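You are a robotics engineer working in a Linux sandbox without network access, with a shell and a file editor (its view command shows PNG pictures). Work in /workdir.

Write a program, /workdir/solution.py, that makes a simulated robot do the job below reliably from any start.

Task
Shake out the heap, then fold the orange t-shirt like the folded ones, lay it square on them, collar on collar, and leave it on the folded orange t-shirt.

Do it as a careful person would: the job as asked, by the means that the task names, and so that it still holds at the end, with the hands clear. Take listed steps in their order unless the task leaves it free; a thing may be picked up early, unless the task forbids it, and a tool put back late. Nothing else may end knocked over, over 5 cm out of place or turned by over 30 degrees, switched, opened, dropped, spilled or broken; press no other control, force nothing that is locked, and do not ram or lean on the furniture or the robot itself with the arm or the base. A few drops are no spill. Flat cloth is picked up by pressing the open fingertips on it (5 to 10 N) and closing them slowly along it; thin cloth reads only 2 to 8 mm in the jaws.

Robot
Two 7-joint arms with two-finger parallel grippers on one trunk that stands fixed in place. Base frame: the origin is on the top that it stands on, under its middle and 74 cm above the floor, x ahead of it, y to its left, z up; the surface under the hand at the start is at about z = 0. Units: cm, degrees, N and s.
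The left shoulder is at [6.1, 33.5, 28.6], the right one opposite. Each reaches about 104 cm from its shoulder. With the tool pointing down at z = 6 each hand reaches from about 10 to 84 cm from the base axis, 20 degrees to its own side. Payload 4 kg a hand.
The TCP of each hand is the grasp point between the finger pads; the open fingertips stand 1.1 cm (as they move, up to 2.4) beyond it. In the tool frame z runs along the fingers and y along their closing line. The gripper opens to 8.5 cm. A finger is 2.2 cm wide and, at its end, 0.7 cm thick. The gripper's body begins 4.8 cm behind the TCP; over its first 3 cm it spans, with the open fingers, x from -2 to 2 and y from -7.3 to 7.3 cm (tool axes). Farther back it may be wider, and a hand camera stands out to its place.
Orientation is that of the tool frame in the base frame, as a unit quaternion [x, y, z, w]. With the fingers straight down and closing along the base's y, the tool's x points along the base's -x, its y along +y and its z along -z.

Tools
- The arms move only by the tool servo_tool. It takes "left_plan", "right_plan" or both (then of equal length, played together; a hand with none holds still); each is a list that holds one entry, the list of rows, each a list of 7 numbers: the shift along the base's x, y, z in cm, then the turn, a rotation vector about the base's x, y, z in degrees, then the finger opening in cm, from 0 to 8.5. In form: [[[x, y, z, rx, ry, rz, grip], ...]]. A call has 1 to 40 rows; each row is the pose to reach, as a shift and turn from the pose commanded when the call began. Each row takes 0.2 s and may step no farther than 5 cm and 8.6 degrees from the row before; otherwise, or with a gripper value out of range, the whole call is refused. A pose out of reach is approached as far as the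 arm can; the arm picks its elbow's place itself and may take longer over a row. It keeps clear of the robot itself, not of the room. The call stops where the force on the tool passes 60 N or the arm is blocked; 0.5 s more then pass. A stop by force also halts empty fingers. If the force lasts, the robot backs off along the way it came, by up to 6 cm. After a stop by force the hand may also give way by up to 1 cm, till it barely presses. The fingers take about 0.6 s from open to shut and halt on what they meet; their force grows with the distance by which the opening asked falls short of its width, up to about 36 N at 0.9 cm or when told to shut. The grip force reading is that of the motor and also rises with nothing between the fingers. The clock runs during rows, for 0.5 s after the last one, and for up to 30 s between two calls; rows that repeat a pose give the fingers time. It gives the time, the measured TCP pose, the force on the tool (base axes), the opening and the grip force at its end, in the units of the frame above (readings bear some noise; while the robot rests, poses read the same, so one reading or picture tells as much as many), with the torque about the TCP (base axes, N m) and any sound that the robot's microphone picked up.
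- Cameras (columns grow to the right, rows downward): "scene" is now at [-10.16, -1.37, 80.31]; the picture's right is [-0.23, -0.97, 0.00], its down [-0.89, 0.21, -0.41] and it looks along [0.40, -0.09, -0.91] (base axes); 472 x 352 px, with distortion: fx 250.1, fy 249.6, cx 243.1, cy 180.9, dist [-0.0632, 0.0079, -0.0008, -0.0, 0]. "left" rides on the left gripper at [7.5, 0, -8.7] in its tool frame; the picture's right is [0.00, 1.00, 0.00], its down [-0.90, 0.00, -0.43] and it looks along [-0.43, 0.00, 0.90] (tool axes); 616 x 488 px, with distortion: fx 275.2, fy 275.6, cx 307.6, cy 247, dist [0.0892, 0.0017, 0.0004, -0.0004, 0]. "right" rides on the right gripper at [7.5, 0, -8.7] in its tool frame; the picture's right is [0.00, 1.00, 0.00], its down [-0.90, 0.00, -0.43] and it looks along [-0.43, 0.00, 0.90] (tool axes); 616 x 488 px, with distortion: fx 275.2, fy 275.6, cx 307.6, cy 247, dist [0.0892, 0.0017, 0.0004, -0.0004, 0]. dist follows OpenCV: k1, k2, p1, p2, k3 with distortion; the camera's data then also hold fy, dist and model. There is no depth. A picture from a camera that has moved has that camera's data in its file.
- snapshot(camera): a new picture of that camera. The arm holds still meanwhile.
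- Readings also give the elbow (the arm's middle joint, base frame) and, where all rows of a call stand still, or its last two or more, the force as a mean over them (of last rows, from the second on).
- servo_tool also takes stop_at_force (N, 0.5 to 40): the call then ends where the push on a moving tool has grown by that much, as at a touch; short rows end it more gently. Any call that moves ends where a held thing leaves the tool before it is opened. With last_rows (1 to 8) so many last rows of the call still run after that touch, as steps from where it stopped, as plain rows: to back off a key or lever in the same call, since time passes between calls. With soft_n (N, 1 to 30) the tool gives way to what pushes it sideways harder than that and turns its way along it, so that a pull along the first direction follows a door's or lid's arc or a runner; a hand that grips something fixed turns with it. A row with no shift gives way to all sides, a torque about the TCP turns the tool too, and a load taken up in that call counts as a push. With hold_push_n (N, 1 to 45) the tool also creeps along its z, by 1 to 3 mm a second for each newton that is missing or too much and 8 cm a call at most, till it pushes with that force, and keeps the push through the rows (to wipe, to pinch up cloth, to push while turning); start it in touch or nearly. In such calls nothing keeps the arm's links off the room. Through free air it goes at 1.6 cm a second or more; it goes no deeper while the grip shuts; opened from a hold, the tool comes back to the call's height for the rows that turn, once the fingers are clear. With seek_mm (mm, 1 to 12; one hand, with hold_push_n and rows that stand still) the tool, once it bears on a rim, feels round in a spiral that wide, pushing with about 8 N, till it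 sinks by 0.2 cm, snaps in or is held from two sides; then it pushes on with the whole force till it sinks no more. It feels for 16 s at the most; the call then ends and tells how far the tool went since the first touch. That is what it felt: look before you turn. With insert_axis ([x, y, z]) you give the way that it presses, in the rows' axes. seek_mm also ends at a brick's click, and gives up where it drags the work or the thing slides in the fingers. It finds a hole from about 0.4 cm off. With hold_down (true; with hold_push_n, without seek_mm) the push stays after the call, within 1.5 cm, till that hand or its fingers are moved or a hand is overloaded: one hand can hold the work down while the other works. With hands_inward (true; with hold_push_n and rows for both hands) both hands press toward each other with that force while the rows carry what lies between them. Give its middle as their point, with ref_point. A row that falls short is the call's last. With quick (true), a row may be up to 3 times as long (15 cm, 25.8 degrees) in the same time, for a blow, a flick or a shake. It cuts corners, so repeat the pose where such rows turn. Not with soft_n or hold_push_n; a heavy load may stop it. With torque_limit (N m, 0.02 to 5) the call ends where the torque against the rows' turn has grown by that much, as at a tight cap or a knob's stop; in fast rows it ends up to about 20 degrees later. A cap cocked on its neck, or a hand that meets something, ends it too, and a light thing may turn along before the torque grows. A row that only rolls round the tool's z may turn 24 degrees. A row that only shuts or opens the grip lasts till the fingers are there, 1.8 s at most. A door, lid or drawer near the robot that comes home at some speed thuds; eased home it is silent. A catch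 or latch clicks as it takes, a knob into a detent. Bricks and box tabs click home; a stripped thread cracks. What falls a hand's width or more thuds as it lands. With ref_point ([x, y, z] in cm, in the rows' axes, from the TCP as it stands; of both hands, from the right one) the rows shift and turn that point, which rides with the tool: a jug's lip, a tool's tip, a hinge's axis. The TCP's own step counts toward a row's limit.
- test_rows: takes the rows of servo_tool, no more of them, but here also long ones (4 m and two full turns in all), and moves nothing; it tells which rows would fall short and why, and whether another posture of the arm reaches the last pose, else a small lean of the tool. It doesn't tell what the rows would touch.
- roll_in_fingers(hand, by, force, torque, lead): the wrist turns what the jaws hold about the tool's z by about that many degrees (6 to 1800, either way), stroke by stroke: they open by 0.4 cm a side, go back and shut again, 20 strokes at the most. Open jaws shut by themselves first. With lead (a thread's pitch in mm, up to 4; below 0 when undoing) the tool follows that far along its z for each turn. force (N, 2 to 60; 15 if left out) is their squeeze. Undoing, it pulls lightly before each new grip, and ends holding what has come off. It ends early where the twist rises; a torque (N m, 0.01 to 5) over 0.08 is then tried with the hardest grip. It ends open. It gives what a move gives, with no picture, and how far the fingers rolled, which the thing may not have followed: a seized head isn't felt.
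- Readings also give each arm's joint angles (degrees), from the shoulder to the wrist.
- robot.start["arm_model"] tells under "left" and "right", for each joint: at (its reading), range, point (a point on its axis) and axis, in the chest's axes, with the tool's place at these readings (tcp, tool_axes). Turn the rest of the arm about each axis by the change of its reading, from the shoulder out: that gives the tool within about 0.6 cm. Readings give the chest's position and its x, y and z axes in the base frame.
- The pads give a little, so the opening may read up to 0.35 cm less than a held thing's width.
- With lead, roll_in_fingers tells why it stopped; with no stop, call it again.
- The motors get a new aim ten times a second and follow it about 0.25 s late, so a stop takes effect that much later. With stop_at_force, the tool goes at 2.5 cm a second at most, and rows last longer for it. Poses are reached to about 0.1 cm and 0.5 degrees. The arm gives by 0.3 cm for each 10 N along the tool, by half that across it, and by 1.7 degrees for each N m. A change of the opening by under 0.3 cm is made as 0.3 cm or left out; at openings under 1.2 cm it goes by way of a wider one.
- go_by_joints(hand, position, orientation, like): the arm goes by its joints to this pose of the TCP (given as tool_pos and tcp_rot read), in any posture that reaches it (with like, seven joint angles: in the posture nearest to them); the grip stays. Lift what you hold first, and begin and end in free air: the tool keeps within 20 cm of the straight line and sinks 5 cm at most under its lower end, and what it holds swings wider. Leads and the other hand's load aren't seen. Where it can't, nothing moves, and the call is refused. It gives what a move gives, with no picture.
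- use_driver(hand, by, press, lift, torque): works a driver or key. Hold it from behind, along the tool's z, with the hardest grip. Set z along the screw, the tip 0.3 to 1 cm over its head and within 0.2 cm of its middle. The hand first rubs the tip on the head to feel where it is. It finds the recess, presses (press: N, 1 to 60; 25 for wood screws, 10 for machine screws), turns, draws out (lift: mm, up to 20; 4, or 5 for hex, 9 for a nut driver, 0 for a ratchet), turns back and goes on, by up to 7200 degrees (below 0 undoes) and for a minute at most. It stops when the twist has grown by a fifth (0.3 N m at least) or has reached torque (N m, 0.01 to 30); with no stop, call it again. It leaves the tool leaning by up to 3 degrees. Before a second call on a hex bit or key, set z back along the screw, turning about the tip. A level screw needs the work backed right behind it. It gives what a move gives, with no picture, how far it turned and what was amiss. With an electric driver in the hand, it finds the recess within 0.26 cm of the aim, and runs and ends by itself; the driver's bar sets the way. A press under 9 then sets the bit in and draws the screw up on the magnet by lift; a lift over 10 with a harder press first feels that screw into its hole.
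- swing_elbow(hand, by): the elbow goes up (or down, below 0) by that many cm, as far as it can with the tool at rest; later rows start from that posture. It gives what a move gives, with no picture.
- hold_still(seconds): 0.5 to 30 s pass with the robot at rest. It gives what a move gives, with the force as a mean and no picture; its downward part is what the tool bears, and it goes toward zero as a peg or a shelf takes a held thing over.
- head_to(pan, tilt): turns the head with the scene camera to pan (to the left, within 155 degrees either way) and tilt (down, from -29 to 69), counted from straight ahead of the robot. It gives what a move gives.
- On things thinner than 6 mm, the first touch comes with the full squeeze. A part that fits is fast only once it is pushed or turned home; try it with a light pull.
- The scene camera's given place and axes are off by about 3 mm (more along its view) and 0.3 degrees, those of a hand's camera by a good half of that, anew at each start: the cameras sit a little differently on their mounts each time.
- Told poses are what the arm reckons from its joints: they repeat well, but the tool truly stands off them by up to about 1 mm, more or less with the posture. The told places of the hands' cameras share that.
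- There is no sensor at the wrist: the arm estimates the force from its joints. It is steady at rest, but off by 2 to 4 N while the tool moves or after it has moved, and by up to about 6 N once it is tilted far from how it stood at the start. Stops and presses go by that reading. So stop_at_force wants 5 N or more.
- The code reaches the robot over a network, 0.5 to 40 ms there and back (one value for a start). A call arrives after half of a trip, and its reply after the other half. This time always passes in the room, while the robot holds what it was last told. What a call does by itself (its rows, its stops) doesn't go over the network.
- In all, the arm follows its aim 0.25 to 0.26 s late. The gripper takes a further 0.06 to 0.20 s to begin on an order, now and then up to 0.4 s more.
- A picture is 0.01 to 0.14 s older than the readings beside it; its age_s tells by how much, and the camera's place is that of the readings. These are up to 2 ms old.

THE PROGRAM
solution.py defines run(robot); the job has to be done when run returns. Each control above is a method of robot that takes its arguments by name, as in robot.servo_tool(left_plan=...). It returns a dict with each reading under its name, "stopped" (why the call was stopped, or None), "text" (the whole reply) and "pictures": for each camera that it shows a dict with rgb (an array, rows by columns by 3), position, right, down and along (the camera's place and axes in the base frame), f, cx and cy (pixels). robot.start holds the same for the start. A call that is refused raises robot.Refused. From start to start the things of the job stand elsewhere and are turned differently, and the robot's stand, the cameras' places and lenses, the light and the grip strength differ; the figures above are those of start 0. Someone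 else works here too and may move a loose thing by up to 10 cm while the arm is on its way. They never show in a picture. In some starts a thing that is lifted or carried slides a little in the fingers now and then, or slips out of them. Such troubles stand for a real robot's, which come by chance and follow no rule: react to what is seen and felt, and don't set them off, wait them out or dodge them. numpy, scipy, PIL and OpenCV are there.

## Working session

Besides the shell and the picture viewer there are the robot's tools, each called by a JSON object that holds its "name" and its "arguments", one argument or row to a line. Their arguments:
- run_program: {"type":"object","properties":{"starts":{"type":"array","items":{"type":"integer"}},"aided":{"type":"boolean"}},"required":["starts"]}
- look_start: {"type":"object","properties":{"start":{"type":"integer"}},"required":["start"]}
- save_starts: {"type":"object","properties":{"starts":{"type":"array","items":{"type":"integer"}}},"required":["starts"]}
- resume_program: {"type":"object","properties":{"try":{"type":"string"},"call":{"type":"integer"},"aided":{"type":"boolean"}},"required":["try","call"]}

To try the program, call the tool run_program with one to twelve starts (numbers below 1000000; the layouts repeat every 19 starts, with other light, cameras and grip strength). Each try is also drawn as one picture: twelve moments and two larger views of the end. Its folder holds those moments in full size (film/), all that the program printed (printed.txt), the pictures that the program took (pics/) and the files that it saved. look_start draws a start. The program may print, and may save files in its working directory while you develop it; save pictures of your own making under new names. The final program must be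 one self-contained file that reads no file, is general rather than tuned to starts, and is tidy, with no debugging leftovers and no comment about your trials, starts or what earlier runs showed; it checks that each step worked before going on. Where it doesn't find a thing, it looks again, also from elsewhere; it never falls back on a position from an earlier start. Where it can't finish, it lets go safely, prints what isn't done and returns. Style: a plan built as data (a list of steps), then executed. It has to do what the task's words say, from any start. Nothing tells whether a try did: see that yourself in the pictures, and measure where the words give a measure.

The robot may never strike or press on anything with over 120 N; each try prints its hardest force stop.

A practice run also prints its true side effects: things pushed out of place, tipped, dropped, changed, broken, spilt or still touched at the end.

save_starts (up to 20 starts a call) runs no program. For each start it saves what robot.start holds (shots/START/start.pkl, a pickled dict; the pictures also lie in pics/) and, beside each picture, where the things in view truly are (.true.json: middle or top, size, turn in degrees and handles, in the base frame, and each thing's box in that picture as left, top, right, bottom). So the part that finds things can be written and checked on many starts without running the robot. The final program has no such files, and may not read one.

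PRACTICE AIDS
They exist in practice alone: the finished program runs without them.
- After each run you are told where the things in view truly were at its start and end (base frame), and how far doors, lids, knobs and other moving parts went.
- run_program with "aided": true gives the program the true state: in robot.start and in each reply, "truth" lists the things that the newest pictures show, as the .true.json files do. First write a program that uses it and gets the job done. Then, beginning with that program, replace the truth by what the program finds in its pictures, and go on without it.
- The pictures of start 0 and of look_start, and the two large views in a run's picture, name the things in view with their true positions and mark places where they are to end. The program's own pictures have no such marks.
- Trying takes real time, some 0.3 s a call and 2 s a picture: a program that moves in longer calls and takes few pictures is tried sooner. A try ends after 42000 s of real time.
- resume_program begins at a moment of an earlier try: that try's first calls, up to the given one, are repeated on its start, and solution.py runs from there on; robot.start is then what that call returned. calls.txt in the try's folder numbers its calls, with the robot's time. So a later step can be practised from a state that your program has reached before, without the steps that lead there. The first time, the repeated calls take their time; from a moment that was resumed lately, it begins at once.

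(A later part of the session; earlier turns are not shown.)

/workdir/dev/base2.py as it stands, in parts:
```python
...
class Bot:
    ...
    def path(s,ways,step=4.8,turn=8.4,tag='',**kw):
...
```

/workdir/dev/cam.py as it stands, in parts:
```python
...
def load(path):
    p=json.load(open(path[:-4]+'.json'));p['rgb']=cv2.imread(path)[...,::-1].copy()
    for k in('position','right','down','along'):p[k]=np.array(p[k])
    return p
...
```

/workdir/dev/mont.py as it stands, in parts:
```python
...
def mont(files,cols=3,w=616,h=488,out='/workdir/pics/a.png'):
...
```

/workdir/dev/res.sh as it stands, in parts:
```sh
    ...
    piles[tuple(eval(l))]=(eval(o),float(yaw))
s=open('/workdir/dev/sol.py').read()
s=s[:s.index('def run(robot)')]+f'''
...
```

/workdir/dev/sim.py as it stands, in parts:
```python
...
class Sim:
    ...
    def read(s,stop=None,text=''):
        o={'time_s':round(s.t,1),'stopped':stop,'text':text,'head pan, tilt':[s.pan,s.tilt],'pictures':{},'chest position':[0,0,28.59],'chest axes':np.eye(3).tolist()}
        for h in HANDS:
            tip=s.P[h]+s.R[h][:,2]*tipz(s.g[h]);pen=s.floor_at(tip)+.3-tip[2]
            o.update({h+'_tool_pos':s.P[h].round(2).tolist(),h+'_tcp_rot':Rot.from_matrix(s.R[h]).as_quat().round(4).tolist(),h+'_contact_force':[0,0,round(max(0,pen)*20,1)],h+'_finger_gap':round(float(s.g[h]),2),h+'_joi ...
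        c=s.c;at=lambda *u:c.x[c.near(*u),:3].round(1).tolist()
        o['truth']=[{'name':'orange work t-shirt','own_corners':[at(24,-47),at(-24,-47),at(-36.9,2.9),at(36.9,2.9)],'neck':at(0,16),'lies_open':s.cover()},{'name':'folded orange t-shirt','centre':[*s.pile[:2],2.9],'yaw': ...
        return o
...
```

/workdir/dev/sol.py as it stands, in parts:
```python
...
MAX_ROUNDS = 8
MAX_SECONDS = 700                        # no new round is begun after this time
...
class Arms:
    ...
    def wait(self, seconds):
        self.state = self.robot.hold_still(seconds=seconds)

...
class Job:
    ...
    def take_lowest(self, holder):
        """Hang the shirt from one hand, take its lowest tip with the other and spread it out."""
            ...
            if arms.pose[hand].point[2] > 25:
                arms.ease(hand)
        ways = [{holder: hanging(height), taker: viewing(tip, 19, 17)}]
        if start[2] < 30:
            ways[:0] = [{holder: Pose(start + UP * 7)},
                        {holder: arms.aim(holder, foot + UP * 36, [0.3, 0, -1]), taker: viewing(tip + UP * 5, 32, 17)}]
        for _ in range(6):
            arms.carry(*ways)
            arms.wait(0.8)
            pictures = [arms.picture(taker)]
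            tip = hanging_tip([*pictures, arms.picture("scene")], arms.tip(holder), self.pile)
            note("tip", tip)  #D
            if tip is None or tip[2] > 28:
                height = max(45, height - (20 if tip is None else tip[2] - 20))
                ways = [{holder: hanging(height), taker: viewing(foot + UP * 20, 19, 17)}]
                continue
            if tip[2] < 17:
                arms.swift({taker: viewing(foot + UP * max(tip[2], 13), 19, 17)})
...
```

{"name": "run_program", "arguments": {
  "starts": [26,27]
}}

```text
start 26: the program ran to its end; ended at 158 s after 110 calls; force stops 0; side effects: none; picture: runs/021_start26/film.png
truly, at the start (base frame, cm): pile top [43.4, 5.9, 3.5], turned 100.0 degrees; orange work t-shirt middle [27.8, 69.6, 4.4], its own corners (two of the hem, then the upper outer ends) [[25.8, 78.8, 0.4], [29.9, 68.8, 0.2], [14.0, 75.9, 1.2], [32.8, 77.2, 0.1]], the middle of its top edge [26.2, 58.2, 0.4], 12% lying open; folded orange t-shirt middle [43.8, 5.8, 2.9], turned 101.0 degrees; folded orange t-shirt middle [43.6, 4.7, 0.9], turned 99.0 degrees
truly, at the end (base frame, cm): pile top [43.4, 5.9, 3.5], turned 100.0 degrees; orange work t-shirt middle [45.2, 6.3, 5.1], its own corners (two of the hem, then the upper outer ends) [[30.0, 0.5, 4.1], [30.9, 7.0, 4.1], [40.5, -0.1, 5.2], [40.2, 12.8, 4.0]], the middle of its top edge [28.1, 2.8, 4.7], 27% lying open
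1 q[-3, -15, 4, 92, 0, 94, 4]
[2163s sim ] snap scene 
[2165s sim ] snap left 
pile [43.94, 6.37, 3.7] 10.7 0.76 0.56
[2166s sim ] snap right 
doubled [39.77, -33.0, 0.6] [-0.05, 1.0, 0.0] expected [37.7, -32.53, 0.3] 0.92 print [-0.05, -0.25] [-0.1, 0.99, 0.0] 0.3 1.51
[2173s sim 132.9] 11 rows  
   l [50.9, -18.7, 13.9] F[0.4, 1.3, -0.2] gap 4.48 q[47, 58, -15, 46, 20, 74, -62] 
   r [32.1, -19.6, 14.1] F[-1.2, -1.4, -0.1] gap 4.51 q[12, 14, -18, 128, 8, 39, -33]
[2193s sim 134.3] 4 rows  
   l [52.8, -18.7, 2.6] F[-0.4, 1.5, 10.1] gap 4.51 q[46, 66, -12, 48, 20, 62, -63] 
   r [32.1, -19.5, 2.5] F[-2.2, 0.3, 18.9] gap 4.67 q[22, 33, -7, 135, 18, 12, -43]
push {'left': 10.3, 'right': 19.0} {'left': 0.32, 'right': 0.32}
[2212s sim 135.0] 1 rows  
   l [52.8, -18.8, 2.6] F[-1.7, 2.5, 12.6] gap 4.54 q[46, 66, -12, 48, 20, 62, -63] 
   r [32.1, -19.5, 2.5] F[-2.2, 0.4, 19.3] gap 4.67 q[22, 33, -7, 135, 18, 12, -43]
push {'left': 12.8, 'right': 19.4} {'left': np.float64(0.5050000000000001), 'right': 0.32}
[2273s sim 137.1] 3 rows  
   l [52.7, -18.9, 2.9] F[-1.9, 0.0, 10.3] gap 0.61 q[46, 66, -13, 48, 20, 63, -63] 
   r [32.3, -19.5, 2.8] F[-0.3, -1.3, 16.4] gap 0.7 q[22, 32, -7, 135, 18, 13, -42]
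== fold it onto the pile
[2415s sim 142.0] 18 rows  
   l [54.6, 19.4, 57.2] F[0.3, -2.9, -0.3] gap 0.51 q[-44, 26, -51, 62, -39, 86, -14] 
   r [35.2, 12.8, 58.6] F[0.1, -0.6, -1.6] gap 0.64 q[22, 22, -35, 44, -16, 90, -45]
[2461s sim ] snap scene 
[2565s sim 148.1] 17 rows  
   l [55.8, 20.9, 7.3] F[-2.1, -5.9, 6.2] gap 0.51 q[-7, 43, -22, 96, 5, 39, -23] 
   r [35.5, 16.4, 7.4] F[0.6, -3.2, 2.9] gap 0.64 q[48, 46, -12, 86, 1, 41, -46]
[2567s sim ] snap scene 
[2672s sim 151.0] 5 rows  
   l [55.1, 24.0, 16.0] F[0.2, -0.4, -0.3] gap 4.0 q[-12, 34, -23, 92, 2, 52, -20] 
   r [34.7, 19.4, 16.3] F[-0.7, 0.3, -2.0] gap 4.03 q[51, 41, -12, 76, 0, 55, -49]
== check it
[2684s sim 153.8] 8 rows  
   l [42.1, 41.9, 41.9] F[-0.4, -1.3, -0.7] gap 8.51 q[-35, -7, -12, 96, -10, 71, 6] 
   r [42.1, -41.9, 42.0] F[-1.8, -1.2, -0.6] gap 8.51 q[9, -9, 24, 97, -2, 70, -2]
[2692s sim 157.6] joints  
   l [42.1, 41.9, 41.9] F[-0.6, -1.4, -0.5] gap 8.51 q[-35, -7, -12, 96, -10, 71, 6] 
   r [38.5, 4.0, 47.8] F[-0.7, -0.6, -0.9] gap 8.51 q[38, 21, -26, 52, 16, 99, -34]
[2694s sim ] snap right 
[2695s sim ] snap scene 
check [-0.5, -0.26] [-0.2, 0.98, 0.0] [-0.19, 0.98, 0.0] 0.32 0.97 [np.float64(0.5), np.float64(0.0), np.float64(0.0), np.float64(0.0)]
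the shirt lies folded on the pile

start 27: the program ran to its end; ended at 46 s after 27 calls; force stops 0; side effects: none; picture: runs/021_start27/film.png
truly, at the start (base frame, cm): pile top [44.3, -27.9, 3.5], turned 98.0 degrees; orange work t-shirt middle [37.2, 28.5, 4.4], its own corners (two of the hem, then the upper outer ends) [[34.5, 37.5, 0.4], [39.3, 27.8, 0.2], [23.0, 33.7, 1.2], [41.7, 36.4, 0.1]], the middle of its top edge [36.4, 17.0, 0.4], 12% lying open; folded orange t-shirt middle [44.6, -27.9, 2.9], turned 100.0 degrees; folded orange t-shirt middle [44.4, -29.2, 0.9], turned 97.0 degrees
truly, at the end (base frame, cm): pile top [44.3, -27.9, 3.5], turned 98.0 degrees; orange work t-shirt middle [44.0, 6.8, 4.7], its own corners (two of the hem, then the upper outer ends) [[53.1, 4.4, 0.2], [44.6, 10.3, 0.8], [46.6, 8.5, 13.5], [39.2, 7.9, 0.1]], the middle of its top edge [53.9, 9.3, 1.4], 10% lying open
 89, 15]
== find the pile
[48s sim ] snap scene 
pile [44.25, -27.12, 3.7] 9.3 0.94
[54s sim 17.0] 3 rows  
   l [38.3, 47.0, 45.1] F[0.3, -0.4, -0.8] gap 8.53 q[-26, -2, 0, 83, -3, 89, 15] 
   r [37.5, -27.8, 48.1] F[2.5, 0.1, -0.1] gap 8.53 q[-8, -5, -16, 80, -1, 94, -3]
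[56s sim ] snap right 
pile [45.61, -27.65, 3.7] 9.3 0.95 1.46
== take the shirt by its edge
[62s sim ] snap left 
[63s sim ] snap right 
[64s sim ] snap scene 
[71s sim 20.6] 3 rows  
   l [29.6, 28.2, 45.1] F[1.2, 0.6, -0.8] gap 8.53 q[-14, -17, -16, 94, -6, 93, 4] 
   r [42.0, -41.9, 42.0] F[3.0, -2.0, -0.7] gap 8.53 q[-19, -8, 1, 97, -8, 70, 3]
[73s sim ] snap left 
edge [36.64, 28.39, 0.0] [23.69, 31.97, 0.0]
[76s sim 21.7] 2 rows  
   l [26.9, 30.2, 36.1] F[-1.1, -1.1, 0.0] gap 8.53 q[-16, -23, -13, 114, -7, 79, 8] 
   r [42.0, -41.9, 42.0] F[3.0, -2.0, -0.7] gap 8.53 q[-19, -8, 1, 97, -8, 70, 3]
[77s sim ] snap left 
edge [36.95, 28.04, 0.0] [23.64, 31.89, 0.0]
[135s sim 24.9] 8 rows  
   l [24.3, 31.8, 2.7] F[0.6, -1.1, 11.4] gap 4.61 q[-8, 37, -15, 136, 17, 29, -17] 
   r [42.0, -41.9, 42.0] F[2.6, -1.6, -0.9] gap 8.53 q[-19, -8, 1, 97, -8, 70, 3]
push {'left': 11.4} {'left': 0.08}
[402s sim 30.9] 3 rows  
   l [24.4, 31.7, 3.0] F[-1.3, -1.1, 10.6] gap 0.72 q[-8, 36, -16, 136, 17, 30, -17] 
   r [42.0, -41.9, 42.0] F[2.7, -1.7, -0.7] gap 8.53 q[-19, -8, 1, 97, -8, 70, 3]
== take it by both sleeves
[592s sim 36.3] 20 rows stopped in row 20 (left hand): the held thing left the tool; the commanded pose is now the measured  
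   l [42.0, 8.0, 95.0] F[3.3, 1.1, 0.1] gap 0.0 q[12, -8, -12, 46, -15, 54, 7] 
   r [59.0, -11.0, 27.0] F[2.7, -3.4, 3.1] gap 8.53 q[-14, 51, -9, 87, -73, 84, -42]
could not take it by both sleeves: the shirt slipped out of the fingers
[651s sim 38.6] 5 rows  
   l [42.0, 8.0, 95.0] F[3.3, 1.2, 0.3] gap 8.47 q[12, -8, -12, 46, -15, 54, 7] 
   r [59.0, -10.9, 27.0] F[2.7, -3.6, 2.9] gap 8.53 q[-14, 51, -9, 87, -73, 84, -43]
[659s sim 41.3] joints  
   l [38.2, 47.0, 45.1] F[0.3, -0.6, -0.8] gap 8.47 q[-11, -2, 15, 83, -2, 89, 15] 
   r [59.0, -10.9, 27.0] F[2.7, -3.7, 3.0] gap 8.53 q[-14, 51, -9, 87, -73, 84, -43]
[674s sim 45.6] joints  
   l [38.2, 47.0, 45.1] F[0.3, -0.6, -1.2] gap 8.47 q[-11, -2, 15, 83, -2, 89, 15] 
   r [38.3, -46.9, 45.2] F[2.7, -0.2, -2.3] gap 8.53 q[-16, -2, 9, 83, -2, 89, 15]
not done: take it by both sleeves; shake it out; lay it open; take it by its middle; lay it down doubled; take it along one side; fold it onto the pile; check it
```

```bash
cd /workdir
cat runs/021_start27/calls.txt | tr '\n' ';'; echo; grep -E "^==|^hold|^push|^could|^corner|^tip|^middle|^sag" runs/021_start26/printed.txt | cut -c1-150; python3 dev/meas.py 021_start26
```

```text
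1 6.8 s go_by_joints;2 13.9 s go_by_joints;3 14.9 s head_to;4 15.0 s snapshot;5 15.2 s test_rows;6 17.0 s servo_tool;7 17.1 s snapshot;8 18.4 s head_to;9 18.4 s snapshot;10 18.5 s snapshot;11 18.6 s snapshot;12 18.6 s test_rows;13 20.6 s servo_tool;14 20.6 s snapshot;15 20.8 s test_rows;16 21.7 s servo_tool;17 21.7 s snapshot;18 21.9 s test_rows;19 24.9 s servo_tool;20 24.9 s test_rows;21 30.9 s servo_tool;22 30.9 s test_rows;23 36.3 s servo_tool;24 36.3 s test_rows;25 38.6 s servo_tool;26 41.3 s go_by_joints;27 45.6 s go_by_joints;
== free the hands
== find the pile
== take the shirt by its edge
push {'left': 8.0} {'left': 0.08}
== take it by both sleeves
tip [55.6, 28.77, 17.4]
tip [60.69, 36.14, 17.4]
tip [57.61, 24.14, 17.46]
tip [57.92, 34.25, 17.4]
tip [60.43, 34.53, 17.4]
tip [58.98, 29.98, 17.23]
sag 5.53 74.64
hold {'left': array([34.  ,  4.25]), 'right': array([-21.  , -44.75])} 0.88
corner [44.0, 32.52, 0.0] expected [47.0, 31.77, 0.0] [0.9, -0.43, 0.0]
push {'right': 4.4} {'right': 0.08}
push {'right': 6.6} {'right': np.float64(0.26)}
sag 7.24 60.29
sag 4.6 62.61
hold {'left': array([30.5,  8. ]), 'right': array([-33.25,   5.  ])} 0.88
== shake it out
== lay it open
== take it by its middle
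middle left [36.75, 70.96, 0.0] 0.91 0.9
middle right [37.53, 28.53, 0.0] 0.91 0.89
push {'left': 8.7, 'right': 7.2} {'left': 0.08, 'right': 0.08}
== lay it down doubled
== take it along one side
push {'left': 10.3, 'right': 19.0} {'left': 0.32, 'right': 0.32}
push {'left': 12.8, 'right': 19.4} {'left': np.float64(0.5050000000000001), 'right': 0.32}
== fold it onto the pile
== check it
021_start26 along -17.8..18.7 across -14.0..15.1 | far [18.4 17.8 18.2] left [15.  14.2 13.9] right [-13.4 -13.7 -14. ]
  before along -17.4..17.8 across -13.8..14.3 | far [17.7 17.8 17.7] left [14.3 14.1 14.1] right [-13.7 -13.2 -13.8]
{'name': 'folded orange t-shirt', 'centre': [43.8, 5.8, 2.9], 'size': [28.6, 37.2, 2.0], 'yaw': 101.0, 'tilt': 0, 'foot_top_z': [2.0, 3.9], 'box': [280, 163, 373, 263]}
```

View /workdir/pics/a.png

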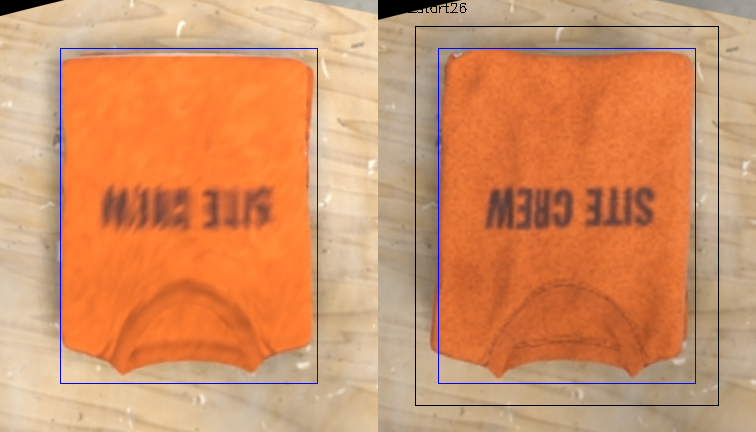

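View /workdir/runs/021_start27/film.png

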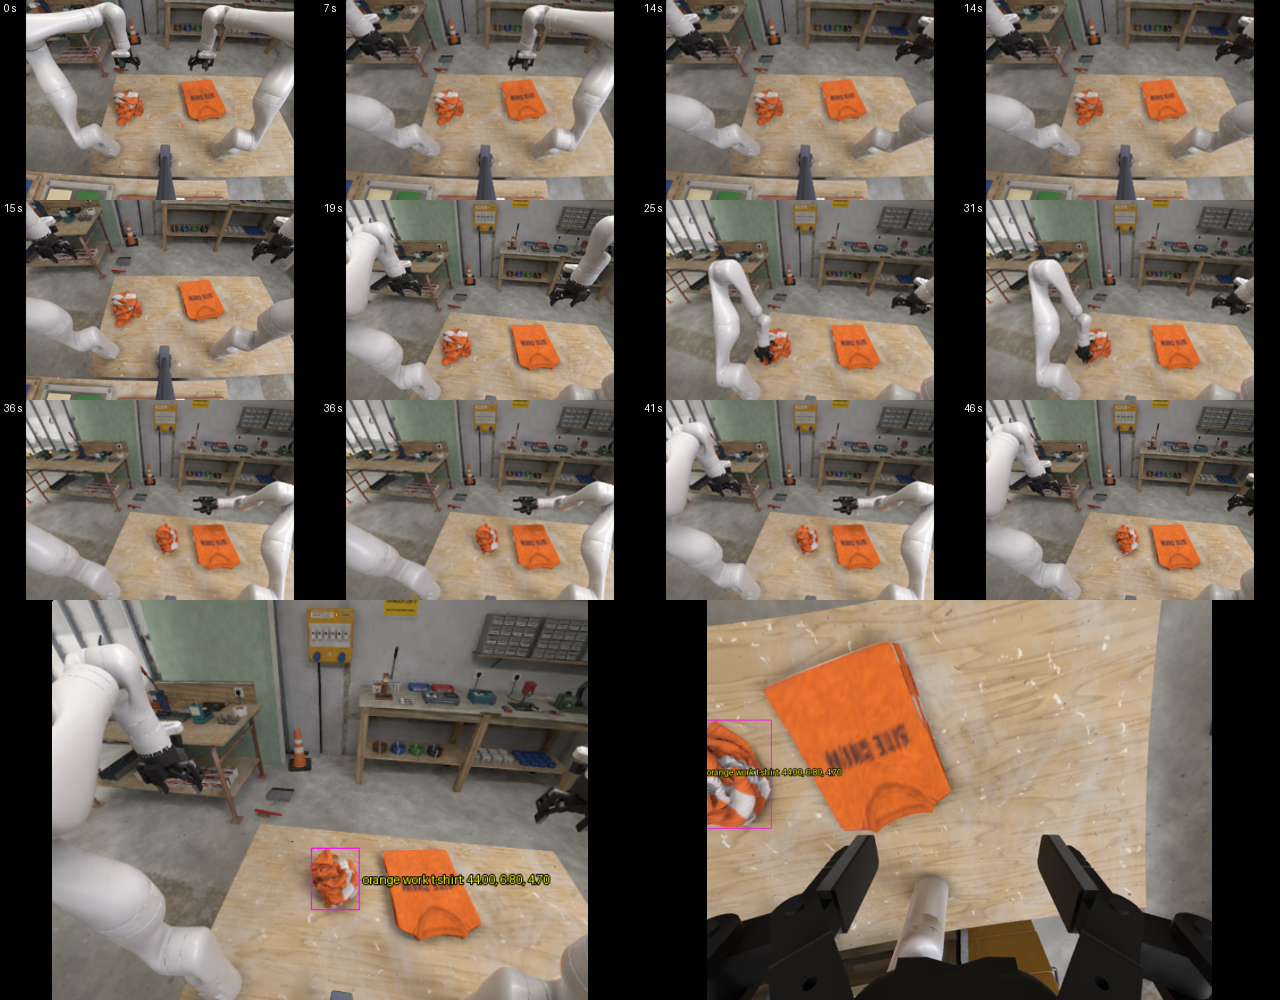

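```bash
cd /workdir; awk '/== take it by both/{p=1} /^sag/{p=0} p' runs/021_start26/printed.txt | sed -e 's/ q\[.*//' | cut -c1-130; ls runs/021_start26/pics | grep png | head -24 | tr '\n' ' '; cat dev/hang.py
```

```text
== take it by both sleeves
[453s sim 36.7] 20 rows  
   l [50.1, 33.1, 95.1] F[3.7, -2.0, -4.3] gap 0.35
   r [67.0, 14.2, 27.0] F[1.7, -1.0, -0.8] gap 8.51
[492s sim ] snap right 
[494s sim ] snap scene 
tip [55.6, 28.77, 17.4]
[552s sim 40.0] 2 rows  
   l [50.0, 33.2, 95.0] F[2.9, -1.6, -2.9] gap 0.35
   r [52.9, 15.0, 23.4] F[0.7, -1.4, -0.5] gap 8.51
[554s sim ] snap right 
[557s sim ] snap scene 
tip [60.69, 36.14, 17.4]
tip [57.61, 24.14, 17.46]
[665s sim 44.3] 9 rows  
   l [50.0, 33.2, 95.0] F[2.5, -1.5, -2.8] gap 0.35
   r [57.7, 24.4, 18.9] F[2.0, -1.2, -0.8] gap 0.0
[696s sim 46.0] 5 rows  
   l [50.0, 33.2, 95.0] F[2.4, -1.3, -2.5] gap 0.35
   r [67.0, 14.2, 23.4] F[1.3, -1.9, -0.4] gap 8.51
[722s sim ] snap right 
[723s sim ] snap scene 
tip [57.92, 34.25, 17.4]
[745s sim 48.4] 2 rows  
   l [50.0, 33.2, 95.0] F[2.2, -1.4, -2.5] gap 0.35
   r [53.9, 17.7, 23.4] F[2.1, -0.9, -0.1] gap 8.51
[747s sim ] snap right 
[748s sim ] snap scene 
tip [60.43, 34.53, 17.4]
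tip [58.98, 29.98, 17.23]
[823s sim 51.9] 9 rows  
   l [50.0, 33.2, 95.0] F[2.5, -1.0, -2.5] gap 0.35
   r [59.0, 30.4, 18.7] F[1.5, -1.5, -0.2] gap 0.26
[889s sim 55.2] 14 rows  
   l [49.4, 41.8, 73.3] F[2.4, -3.0, -2.0] gap 0.32
   r [49.5, -33.8, 73.3] F[-1.3, -0.8, -1.4] gap 0.26
[890s sim ] snap scene 
000_left.png 000_right.png 000_scene.png 006_scene.png 009_right.png 011_left.png 012_right.png 013_scene.png 016_left.png 019_left.png 030_right.png 031_scene.png 034_right.png 035_scene.png 042_right.png 043_scene.png 046_right.png 047_scene.png 053_scene.png 059_right.png 070_scene.png 073_scene.png 076_scene.png 085_scene.png import sys,glob,re;sys.path.insert(0,'/workdir/dev')
import cam,sol,mont,numpy as np,cv2
from sol import *
def proj(p,X):
    r=X-p['position'];x,y=r@p['right']/(r@p['along']),r@p['down']/(r@p['along']);q=x*x+y*y;g=1+q*(p['dist'][0]+q*p['dist'][1]);return np.stack([x*g*p['f']+p['cx'],y*g*p['fy']+p['cy']],-1)
ims=[]
for run,u0 in [(a.split(':')[0],float(a.split(':')[1])) for a in sys.argv[1:]]:
    L=open(f'/workdir/runs/{run}/printed.txt').read().split('\n');fs=[f for f in sorted(glob.glob(f'/workdir/runs/{run}/pics/*.png')) if '/000_' not in f];k=-1;n=0;on=0
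    for l in L:
        m=re.match(r'pile (\[.*?\]) (\S+)',l)
        if m and n<2:n+=1;u=turned(LEFT,float(m[2]));pile=Frame(np.array(eval(m[1])),u,turned(u,90))
        if l.startswith('== fold it'):on=2
        if ' snap ' in l:
            k+=1
            if on:
                p=cam.load(fs[k]);im=cv2.resize(p['rgb'][...,::-1],None,fx=2,fy=2,interpolation=cv2.INTER_CUBIC)
                if on==2:
                    o=[(u0,-17.3),(-24,-17.3),(-25,-9.3),(-30,-10),(-36.9,2.9),(-21.7,12.5),(-9.6,17.4),(9.6,17.4),(u0,14)]
                    X=np.array([pile.at(9.4,v,53-(u0-u)+1) for u,v in o]);cv2.polylines(im,[(proj(p,X)*2).astype(np.int32)],True,(255,0,0),1)
                on-=1;ims.append(im)
mont.mont(ims,2,944,704)
```

```bash
cd /workdir; python3 - <<'E'
import sys;sys.path.insert(0,'/workdir/dev')
import cam,mont,numpy as np,cv2
def proj(p,X):
    r=X-p['position'];x,y=r@p['right']/(r@p['along']),r@p['down']/(r@p['along']);q=x*x+y*y;g=1+q*(p['dist'][0]+q*p['dist'][1]);return np.stack([x*g*p['f']+p['cx'],y*g*p['fy']+p['cy']],-1)
ims=[]
for fs,T in ((['030_right','034_right','035_scene'],[[60.69,36.14,17.4],[57.61,24.14,17.46]]),(['042_right','046_right','047_scene'],[[60.43,34.53,17.4],[58.98,29.98,17.23]])):
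    for f in fs:
        p=cam.load(f'/workdir/runs/021_start26/pics/{f}.png');im=p['rgb'][...,::-1].copy();print(f,p['position'].round(1))
        for t,c in zip(T,((255,0,0),(0,255,0))):cv2.circle(im,tuple(proj(p,np.array(t)).astype(int).tolist()),4,c,1)
        ims.append(im)
mont.mont(ims,3,616,488)
E
```

```text
030_right [66.9  4.6 20.9]
034_right [52.8  5.4 17.2]
035_scene [-7.6  1.2 83.5]
042_right [67.   4.6 17.3]
046_right [53.8  8.1 17.2]
047_scene [-7.6  1.2 83.5]
```

View /workdir/pics/a.png

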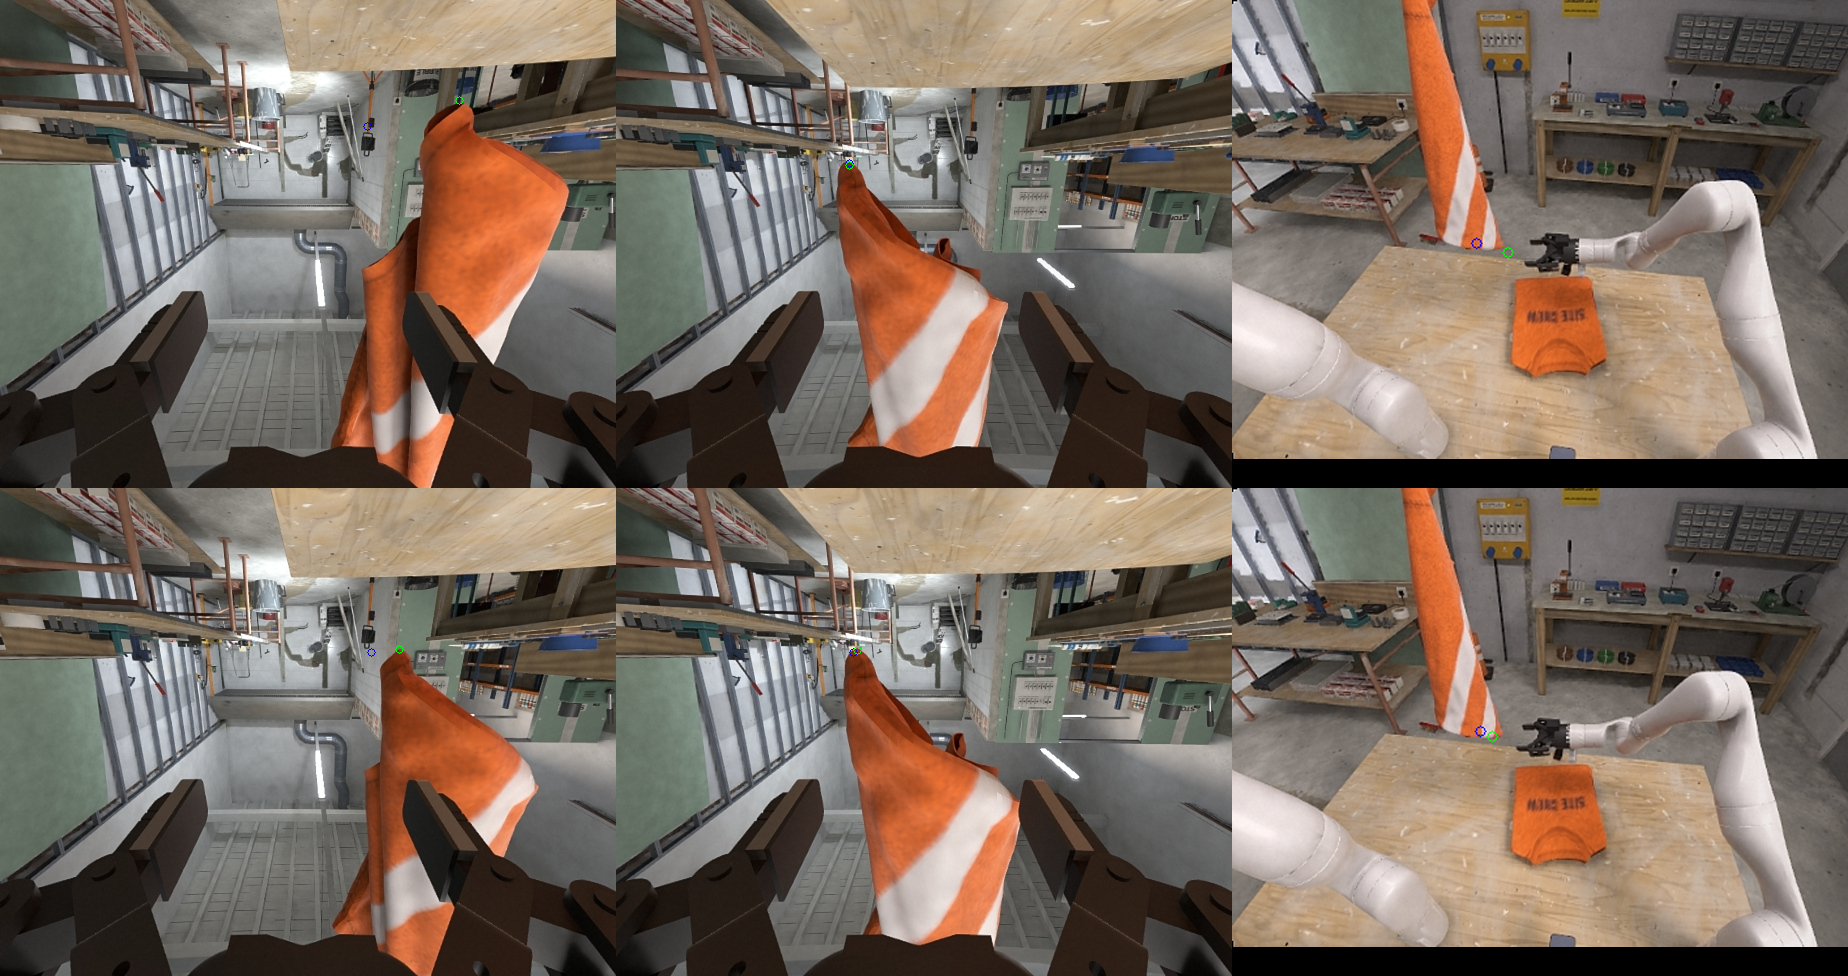

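```bash
cd /workdir; python3 - <<'E'
s=open('/workdir/dev/sol.py').read()
a='''            arms.wait(0.8)
'''
assert s.count(a)==1
s=s.replace(a,'''            arms.wait(1.6)
''')
open('/workdir/dev/sol.py','w').write(s)
E
cat > dev/dbg.sh <<'E'
#!/bin/bash
# dbg.sh ROUNDS [SECONDS]: debug copy
sed -e "s/^MAX_ROUNDS = .*/MAX_ROUNDS = ${1:-1}/" -e "s/^MAX_SECONDS = [0-9]*/MAX_SECONDS = ${2:-700}/" /workdir/dev/sol.py > /workdir/solution.py
python3 -m py_compile /workdir/solution.py
E
dev/dbg.sh 8 330; grep -n "^MAX_" solution.py; cp dev/sol.py dev/old/sol_022.py
```

```text
50:MAX_ROUNDS = 8
51:MAX_SECONDS = 330                        # no new round is begun after this time
```

{"name": "run_program", "arguments": {
  "starts": [27,28]
}}

```text
start 27: the program ran to its end; ended at 491 s after 373 calls; force stops 0; side effects: none; picture: runs/022_start27/film.png
truly, at the start (base frame, cm): pile top [44.3, -27.9, 3.5], turned 98.0 degrees; orange work t-shirt middle [37.2, 28.5, 4.4], its own corners (two of the hem, then the upper outer ends) [[34.5, 37.5, 0.4], [39.3, 27.8, 0.2], [23.0, 33.7, 1.2], [41.7, 36.4, 0.1]], the middle of its top edge [36.4, 17.0, 0.4], 12% lying open; folded orange t-shirt middle [44.6, -27.9, 2.9], turned 100.0 degrees; folded orange t-shirt middle [44.4, -29.2, 0.9], turned 97.0 degrees
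truly, at the end (base frame, cm): pile top [44.3, -27.9, 3.5], turned 98.0 degrees; orange work t-shirt middle [47.1, -27.4, 5.1], its own corners (two of the hem, then the upper outer ends) [[32.7, -31.6, 4.1], [34.5, -27.0, 4.1], [42.9, -33.5, 5.1], [43.3, -22.0, 4.0]], the middle of its top edge [29.2, -30.8, 4.2], 27% lying open
im ] snap left 
doubled [39.45, -2.86, 0.6] [-0.0, 1.0, 0.0] expected [37.7, -2.11, 0.3] 0.95 print [0.0, 0.0] [0.0, 1.0, 0.0] 0.29 0.0
[10997s sim 463.8] 11 rows  
   l [32.4, 10.9, 14.1] F[0.2, 0.6, 0.6] gap 4.52 q[26, 20, -17, 119, 8, 42, -48] 
   r [53.2, 11.0, 14.0] F[2.2, -0.3, -1.3] gap 4.52 q[39, 55, -11, 50, 9, 75, -48]
[11037s sim 465.8] 4 rows  
   l [32.5, 10.8, 2.5] F[-2.1, -0.5, 16.7] gap 4.55 q[34, 35, -9, 125, 15, 20, -55] 
   r [53.4, 11.1, 2.6] F[0.2, -0.6, 12.2] gap 4.81 q[39, 62, -9, 57, 10, 61, -48]
push {'left': 16.1, 'right': 13.5} {'left': 0.32, 'right': 0.32}
[11112s sim 467.8] 3 rows  
   l [32.6, 10.7, 2.8] F[1.1, -1.1, 15.1] gap 0.64 q[33, 35, -9, 125, 15, 20, -55] 
   r [53.4, 11.1, 3.0] F[1.0, -0.2, 8.2] gap 0.64 q[39, 62, -10, 58, 9, 61, -48]
== fold it onto the pile
[11294s sim 472.5] 17 rows  
   l [36.3, -18.2, 57.8] F[2.6, 0.8, 0.1] gap 0.52 q[34, 21, -30, 46, -4, 79, -68] 
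   r [56.0, -17.7, 57.9] F[0.5, -0.8, 1.8] gap 0.52 q[-22, 22, -30, 47, -30, 94, 6]
[11359s sim ] snap scene 
[11558s sim 478.6] 17 rows  
   l [36.8, -16.3, 7.4] F[0.1, -1.8, 4.6] gap 0.52 q[45, 46, -17, 88, 12, 38, -73] 
   r [57.5, -13.9, 7.5] F[1.2, -5.2, 7.4] gap 0.52 q[7, 46, -12, 85, -3, 48, -5]
[11562s sim ] snap scene 
[11709s sim 482.5] 5 rows  
   l [36.4, -13.4, 16.0] F[-0.5, 0.3, -0.8] gap 4.0 q[42, 36, -19, 88, 9, 48, -70] 
   r [56.8, -11.0, 16.2] F[1.5, -0.1, -0.3] gap 4.03 q[10, 40, -12, 79, -4, 60, -9]
== check it
[11720s sim 485.5] 7 rows  
   l [42.0, 42.0, 41.9] F[0.5, 0.0, -0.4] gap 8.53 q[-3, -8, 14, 97, -5, 70, 0] 
   r [41.9, -42.0, 42.0] F[2.4, 1.2, -1.1] gap 8.53 q[-15, -8, 5, 97, -7, 70, 3]
[11726s sim 487.5] joints  
   l [42.0, 42.0, 41.9] F[0.4, 0.4, -0.1] gap 8.53 q[-3, -8, 14, 97, -5, 70, 0] 
   r [38.8, -28.2, 48.1] F[3.8, -0.7, -1.7] gap 8.53 q[-2, -3, -10, 79, 0, 95, -3]
[11728s sim ] snap right 
[11729s sim ] snap scene 
check [0.02, -1.25] [-0.17, 0.99, 0.0] [-0.15, 0.99, 0.0] 0.33 1.52 [np.float64(22.4375), np.float64(15.0), np.float64(10.0), np.float64(7.75)]
could not check it: the shirt sticks out over the pile
[11733s sim 489.5] joints  
   l [38.3, 46.9, 45.1] F[-0.1, -0.2, -0.9] gap 8.53 q[-6, -2, 19, 83, -2, 89, 14] 
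   r [38.9, -28.2, 48.1] F[3.1, -0.9, -1.5] gap 8.53 q[-2, -3, -10, 79, 0, 94, -3]
[11737s sim 491.2] joints  
   l [38.3, 46.9, 45.1] F[0.0, -0.2, -0.6] gap 8.53 q[-6, -2, 19, 83, -2, 89, 14] 
   r [38.3, -47.0, 45.0] F[1.4, 1.0, -0.6] gap 8.53 q[-18, -2, 8, 83, -2, 89, 15]
not done: check it

start 28: the program ran to its end; ended at 158 s after 106 calls; force stops 0; side effects: none; picture: runs/022_start28/film.png
truly, at the start (base frame, cm): pile top [37.9, 11.9, 3.5], turned 75.0 degrees; orange work t-shirt middle [33.5, 74.9, 4.4], its own corners (two of the hem, then the upper outer ends) [[36.2, 83.9, 0.4], [34.9, 73.2, 0.2], [24.6, 87.2, 1.2], [41.6, 79.1, 0.1]], the middle of its top edge [26.4, 65.8, 0.4], 12% lying open; folded orange t-shirt middle [38.2, 11.7, 2.9], turned 77.0 degrees; folded orange t-shirt middle [37.9, 11.0, 0.9], turned 74.0 degrees
truly, at the end (base frame, cm): pile top [37.9, 11.9, 3.5], turned 75.0 degrees; orange work t-shirt middle [39.5, 12.3, 5.0], its own corners (two of the hem, then the upper outer ends) [[24.1, 12.1, 4.1], [26.2, 20.9, 4.1], [32.1, 10.4, 5.5], [38.6, 20.4, 4.0]], the middle of its top edge [22.3, 15.7, 4.1], 28% lying open
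 F[1.1, 0.6, 2.1] gap 8.52 q[0, -15, -3, 92, -1, 94, 0]
[2277s sim ] snap scene 
[2278s sim ] snap left 
pile [38.89, 11.45, 3.7] -15.0 0.77 1.11
[2279s sim ] snap right 
doubled [39.66, -25.7, 0.6] [-0.01, 1.0, 0.0] expected [37.7, -26.56, 0.3] 0.97 print [-0.01, 0.0] [-0.05, 1.0, 0.0] 0.32 0.95
[2288s sim 132.3] 11 rows  
   l [53.3, -11.8, 14.3] F[-1.7, 0.3, -0.4] gap 4.49 q[38, 57, -17, 47, 14, 78, -51] 
   r [32.4, -12.0, 14.1] F[-1.7, 1.3, 0.1] gap 4.51 q[19, 20, -25, 120, 13, 42, -52]
[2312s sim 133.7] 4 rows  
   l [53.4, -12.0, 2.6] F[-1.2, 1.6, 8.5] gap 4.51 q[38, 64, -15, 55, 15, 63, -52] 
   r [32.5, -11.9, 2.5] F[-5.0, 0.9, 18.5] gap 4.63 q[29, 36, -13, 127, 24, 20, -62]
push {'left': 8.9, 'right': 18.4} {'left': 0.32, 'right': 0.32}
[2345s sim 134.4] 1 rows  
   l [53.4, -12.0, 2.5] F[-2.8, 2.3, 12.2] gap 4.56 q[38, 64, -15, 55, 15, 63, -52] 
   r [32.5, -11.9, 2.5] F[-5.1, 0.9, 18.2] gap 4.63 q[29, 36, -13, 127, 24, 20, -62]
push {'left': 12.6, 'right': 18.1} {'left': np.float64(0.575), 'right': 0.32}
[2483s sim 137.0] 3 rows  
   l [53.4, -12.2, 2.8] F[0.1, -1.4, 9.5] gap 0.6 q[38, 63, -15, 54, 15, 63, -52] 
   r [32.6, -12.0, 2.8] F[-0.8, 1.1, 16.1] gap 0.6 q[28, 35, -14, 127, 24, 20, -61]
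== fold it onto the pile
[2681s sim 141.9] 18 rows  
   l [52.6, 19.6, 57.2] F[-0.8, 1.8, -2.5] gap 0.6 q[-35, 19, -42, 56, -29, 92, 14] 
   r [33.0, 21.6, 58.7] F[0.3, 1.6, -0.9] gap 0.6 q[38, 23, -40, 44, 12, 78, -83]
[2744s sim ] snap scene 
[2912s sim 148.4] 17 rows  
   l [55.0, 20.8, 7.3] F[-1.2, -2.8, 5.8] gap 0.65 q[-7, 45, -22, 91, 5, 48, 0] 
   r [34.6, 25.1, 7.5] F[-0.9, -0.6, 1.4] gap 0.6 q[56, 52, -13, 72, 12, 46, -84]
[2916s sim ] snap scene 
[3037s sim 151.4] 5 rows  
   l [55.7, 24.0, 16.1] F[0.6, -0.3, -1.8] gap 4.01 q[-10, 38, -24, 85, 4, 60, 3] 
   r [35.3, 28.0, 16.3] F[-0.6, 1.3, 1.3] gap 4.01 q[57, 50, -14, 58, 10, 62, -83]
== check it
[3046s sim 154.0] 9 rows  
   l [42.0, 42.0, 42.1] F[0.5, -0.6, -2.2] gap 8.52 q[-34, -7, -11, 96, -10, 71, 6] 
   r [41.9, -42.2, 42.1] F[0.1, 1.1, -0.8] gap 8.52 q[7, -9, 23, 97, -3, 70, -1]
[3055s sim 157.4] joints  
   l [42.0, 42.0, 42.0] F[0.6, -0.8, -2.2] gap 8.52 q[-34, -7, -11, 96, -10, 71, 6] 
   r [33.1, 10.0, 47.8] F[0.3, 1.0, 0.6] gap 8.52 q[44, 25, -36, 48, 23, 102, -42]
[3057s sim ] snap right 
[3058s sim ] snap scene 
check [-0.0, 0.25] [0.22, 0.98, 0.0] [0.24, 0.97, 0.0] 0.32 0.59 [np.float64(1.625), np.float64(0.0), np.float64(0.0), np.float64(0.0)]
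the shirt lies folded on the pile
```

```bash
cd /workdir
grep -E "^==|^hold|^could|^corner|^middle|^sag|^doubled|^edge|^fits|stopped|REFUSED|^TEST" runs/022_start27/printed.txt | cut -c1-215; python3 dev/meas.py 022_start27 022_start28
```

```text
== free the hands
== find the pile
== take the shirt by its edge
edge [36.73, 28.37, 0.0] [23.78, 31.69, 0.0]
edge [36.95, 28.0, 0.0] [23.73, 31.87, 0.0]
== take it by both sleeves
sag 7.52 68.8
sag 5.51 70.99
fits [(0.85, [[32, 4], [-20, -48]], -1), (0.85, [[32, 4], [-20, -48]], -1), (0.8, [[32, 6], [-19, -49]], 1), (0.8, [[32, 6], [-19, -49]], 1), (0.75, [[-32, 5], [20, -52]], 1)]
hold {'left': array([32.5,  3.5]), 'right': array([-19.5, -48.5])} 0.85
corner [42.75, 5.48, 0.0] expected [47.0, 2.48, 0.0] [0.92, -0.39, 0.0]
sag 8.55 51.74
sag 7.15 55.51
sag 7.54 57.97
sag 4.6 60.58
fits [(0.9, [[32, 5], [-32, 9]], 1), (0.9, [[32, 5], [-32, 9]], -1), (0.9, [[30, 7], [-34, 6]], 1), (0.9, [[30, 7], [-34, 6]], -1), (0.9, [[30, 7], [-34, 6]], 1)]
hold {'left': array([31.75,  5.  ]), 'right': array([-32.5 ,   8.75])} 0.9
== shake it out
== lay it open
== take it by its middle
middle left [37.47, 39.01, 0.0] 0.9 0.89
middle right [37.33, -4.26, 0.0] 0.91 0.89
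== lay it down doubled
== take it along one side
doubled [39.2, -1.61, 0.6] [-0.0, 1.0, 0.0] expected [37.7, -2.11, 0.3] 0.97 print [0.0, 0.0] [0.0, 1.0, 0.0] 0.32 0.0
== fold it onto the pile
[2860s sim 142.2] 17 rows stopped in row 4 (right hand): the held thing left the tool; the commanded pose is now the measured  
could not fold it onto the pile: the shirt slipped out of the fingers
== free the hands
== find the pile
== take the shirt by its edge
== take it by both sleeves
sag 0.77 44.65
fits [(0.65, [[22, -8], [-31, -22]], -1), (0.65, [[20, -20], [-33, 3]], 1), (0.64, [[22, -8], [-30, -22]], 1), (0.64, [[-14, -22], [31, 6]], 1), (0.64, [[-18, -26], [26, 8]], 1)]
hold {'left': array([22.5, -8. ]), 'right': array([-31., -22.])} 0.65
sag 1.93 72.02
fits [(0.92, [[25, -45], [-36, -2]], 1), (0.92, [[25, -45], [-36, -2]], 1), (0.91, [[-25, -46], [36, -2]], 1), (0.91, [[-25, -46], [36, -2]], 1), (0.86, [[36, 1], [-34, -8]], 1)]
hold {'left': array([ 24.75, -44.75]), 'right': array([-35.5,  -2.5])} 0.92
corner [42.75, 31.49, 0.0] expected [47.0, 33.74, 0.0] [0.86, 0.52, 0.0]
sag 10.94 58.75
sag 6.31 64.18
sag 4.21 65.84
fits [(0.92, [[36, 6], [-32, 5]], 1), (0.92, [[36, 6], [-32, 5]], -1), (0.92, [[35, 6], [-32, 5]], 1), (0.92, [[35, 6], [-32, 5]], -1), (0.72, [[10, -47], [-38, 0]], 1)]
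hold {'left': array([35.5,  6.5]), 'right': array([-31.75,   5.  ])} 0.92
== shake it out
== lay it open
== take it by its middle
middle left [34.93, 34.89, 0.0] 0.89 0.89
middle right [40.71, -9.28, 0.0] 0.89 0.61
== lay it down doubled
== take it along one side
doubled [35.98, 2.47, 0.6] [0.12, 0.99, 0.0] expected [37.7, -2.11, 0.3] 0.76 print [0.12, 1.76] [0.17, 0.98, 0.0] 0.29 2.7
could not take it along one side: the shirt does not lie doubled
== free the hands
== find the pile
== take the shirt by its edge
edge [37.49, 8.24, 0.0] [23.55, -12.09, 0.0]
edge [37.69, 8.55, 0.0] [23.74, -12.01, 0.0]
== take it by both sleeves
sag 3.33 61.67
fits [(0.84, [[28, -11], [-37, 0]], 1), (0.84, [[28, -11], [-37, 0]], -1), (0.82, [[20, 7], [-14, -51]], 1), (0.82, [[-18, 5], [16, -52]], 1), (0.81, [[27, 0], [-22, -46]], 1)]
hold {'left': array([ 28.5, -11. ]), 'right': array([-37. ,   0.5])} 0.84
sag 5.32 75.0
fits [(0.87, [[-31, 6], [21, -48]], 1), (0.86, [[-27, 11], [18, -50]], 1), (0.85, [[27, 11], [-18, -50]], 1), (0.83, [[33, 3], [-24, -47]], 1), (0.8, [[25, -40], [-34, 10]], 1)]
hold {'left': array([-31. ,   6.5]), 'right': array([ 21. , -48.5])} 0.87
corner [38.25, 1.2, 0.0] expected [47.0, 3.45, 0.0] [0.93, -0.37, 0.0]
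sag 4.9 32.28
sag 4.64 34.26
sag 4.17 35.93
sag 4.04 37.23
fits [(0.69, [[27, 1], [22, -46]], -1), (0.69, [[27, 1], [22, -46]], 1), (0.59, [[-26, 4], [-24, -45]], 1), (0.59, [[-26, 4], [-24, -45]], -1), (0.58, [[-20, -40], [22, -42]], 1)]
hold {'left': array([27.,  1.]), 'right': array([ 22.5, -45.5])} 0.69
sag 5.38 64.48
sag 3.86 65.68
fits [(0.88, [[30, -4], [-23, -46]], 1), (0.88, [[31, -4], [-24, -46]], 1), (0.88, [[30, -3], [-22, -46]], 1), (0.87, [[30, -10], [-36, 4]], 1), (0.87, [[30, -10], [-36, 4]], -1)]
hold {'left': array([29.5, -4. ]), 'right': array([-23.25, -45.5 ])} 0.88
corner [44.5, 2.22, 0.0] expected [47.0, 0.72, 0.0] [0.88, -0.48, 0.0]
sag 8.63 53.12
sag 5.53 56.86
sag 4.5 58.29
fits [(0.89, [[32, 0], [-34, 5]], 1), (0.89, [[32, 0], [-34, 5]], -1), (0.88, [[32, 1], [-34, 4]], 1), (0.88, [[32, 1], [-34, 4]], -1), (0.88, [[32, 0], [-34, 5]], 1)]
hold {'left': array([31.75,  0.5 ]), 'right': array([-34.,   5.])} 0.89
sag 6.13 72.78
sag 4.93 74.16
fits [(0.88, [[22, -45], [-34, 5]], -1), (0.88, [[22, -45], [-34, 5]], -1), (0.83, [[22, -46], [-35, 4]], 1), (0.83, [[22, -47], [-36, 5]], 1), (0.8, [[-22, -47], [34, 5]], 1)]
hold {'left': array([ 21.75, -44.75]), 'right': array([-34.,   5.])} 0.88
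corner [45.25, 30.33, 0.0] expected [47.0, 31.58, 0.0] [0.9, 0.43, 0.0]
sag 6.67 59.77
sag 4.89 61.75
fits [(0.89, [[32, 8], [-34, 6]], 1), (0.89, [[32, 8], [-34, 6]], -1), (0.88, [[31, 9], [-35, 5]], 1), (0.88, [[31, 9], [-35, 5]], -1), (0.87, [[36, 5], [-30, 8]], 1)]
hold {'left': array([32.5,  8. ]), 'right': array([-34.  ,   5.75])} 0.89
== shake it out
== lay it open
== take it by its middle
middle left [38.62, 36.5, 0.0] 0.91 0.9
middle right [35.63, -5.29, 0.0] 0.92 0.89
== lay it down doubled
== take it along one side
doubled [39.45, -2.86, 0.6] [-0.0, 1.0, 0.0] expected [37.7, -2.11, 0.3] 0.95 print [0.0, 0.0] [0.0, 1.0, 0.0] 0.29 0.0
== fold it onto the pile
== check it
could not check it: the shirt sticks out over the pile
022_start27 along -16.9..20.3 across -14.1..14.2 | far [19.2 19.6 20.3] left [14.2 14.2 13.9] right [-13.6 -14.1 -13.8]
  before along -17.1..18.1 across -14.2..14.1 | far [18.1 18.1 17.9] left [14.1 13.9 13.7] right [-13.9 -13.6 -14.2]
022_start28 along -18.3..17.9 across -13.3..15.6 | far [17.8 17.4 17.6] left [15.4 15.  14.4] right [-13.1 -12.7 -13.3]
  before along -17.4..17.7 across -13.7..14.6 | far [17.7 17.7 17.3] left [14.6 14.1 14.1] right [-13.3 -13.  -13.7]
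{'name': 'folded orange t-shirt', 'centre': [38.2, 11.7, 2.9], 'size': [28.6, 37.2, 2.0], 'yaw': 77.0, 'tilt': 0, 'foot_top_z': [2.0, 3.9], 'box': [266, 149, 373, 242]}
```

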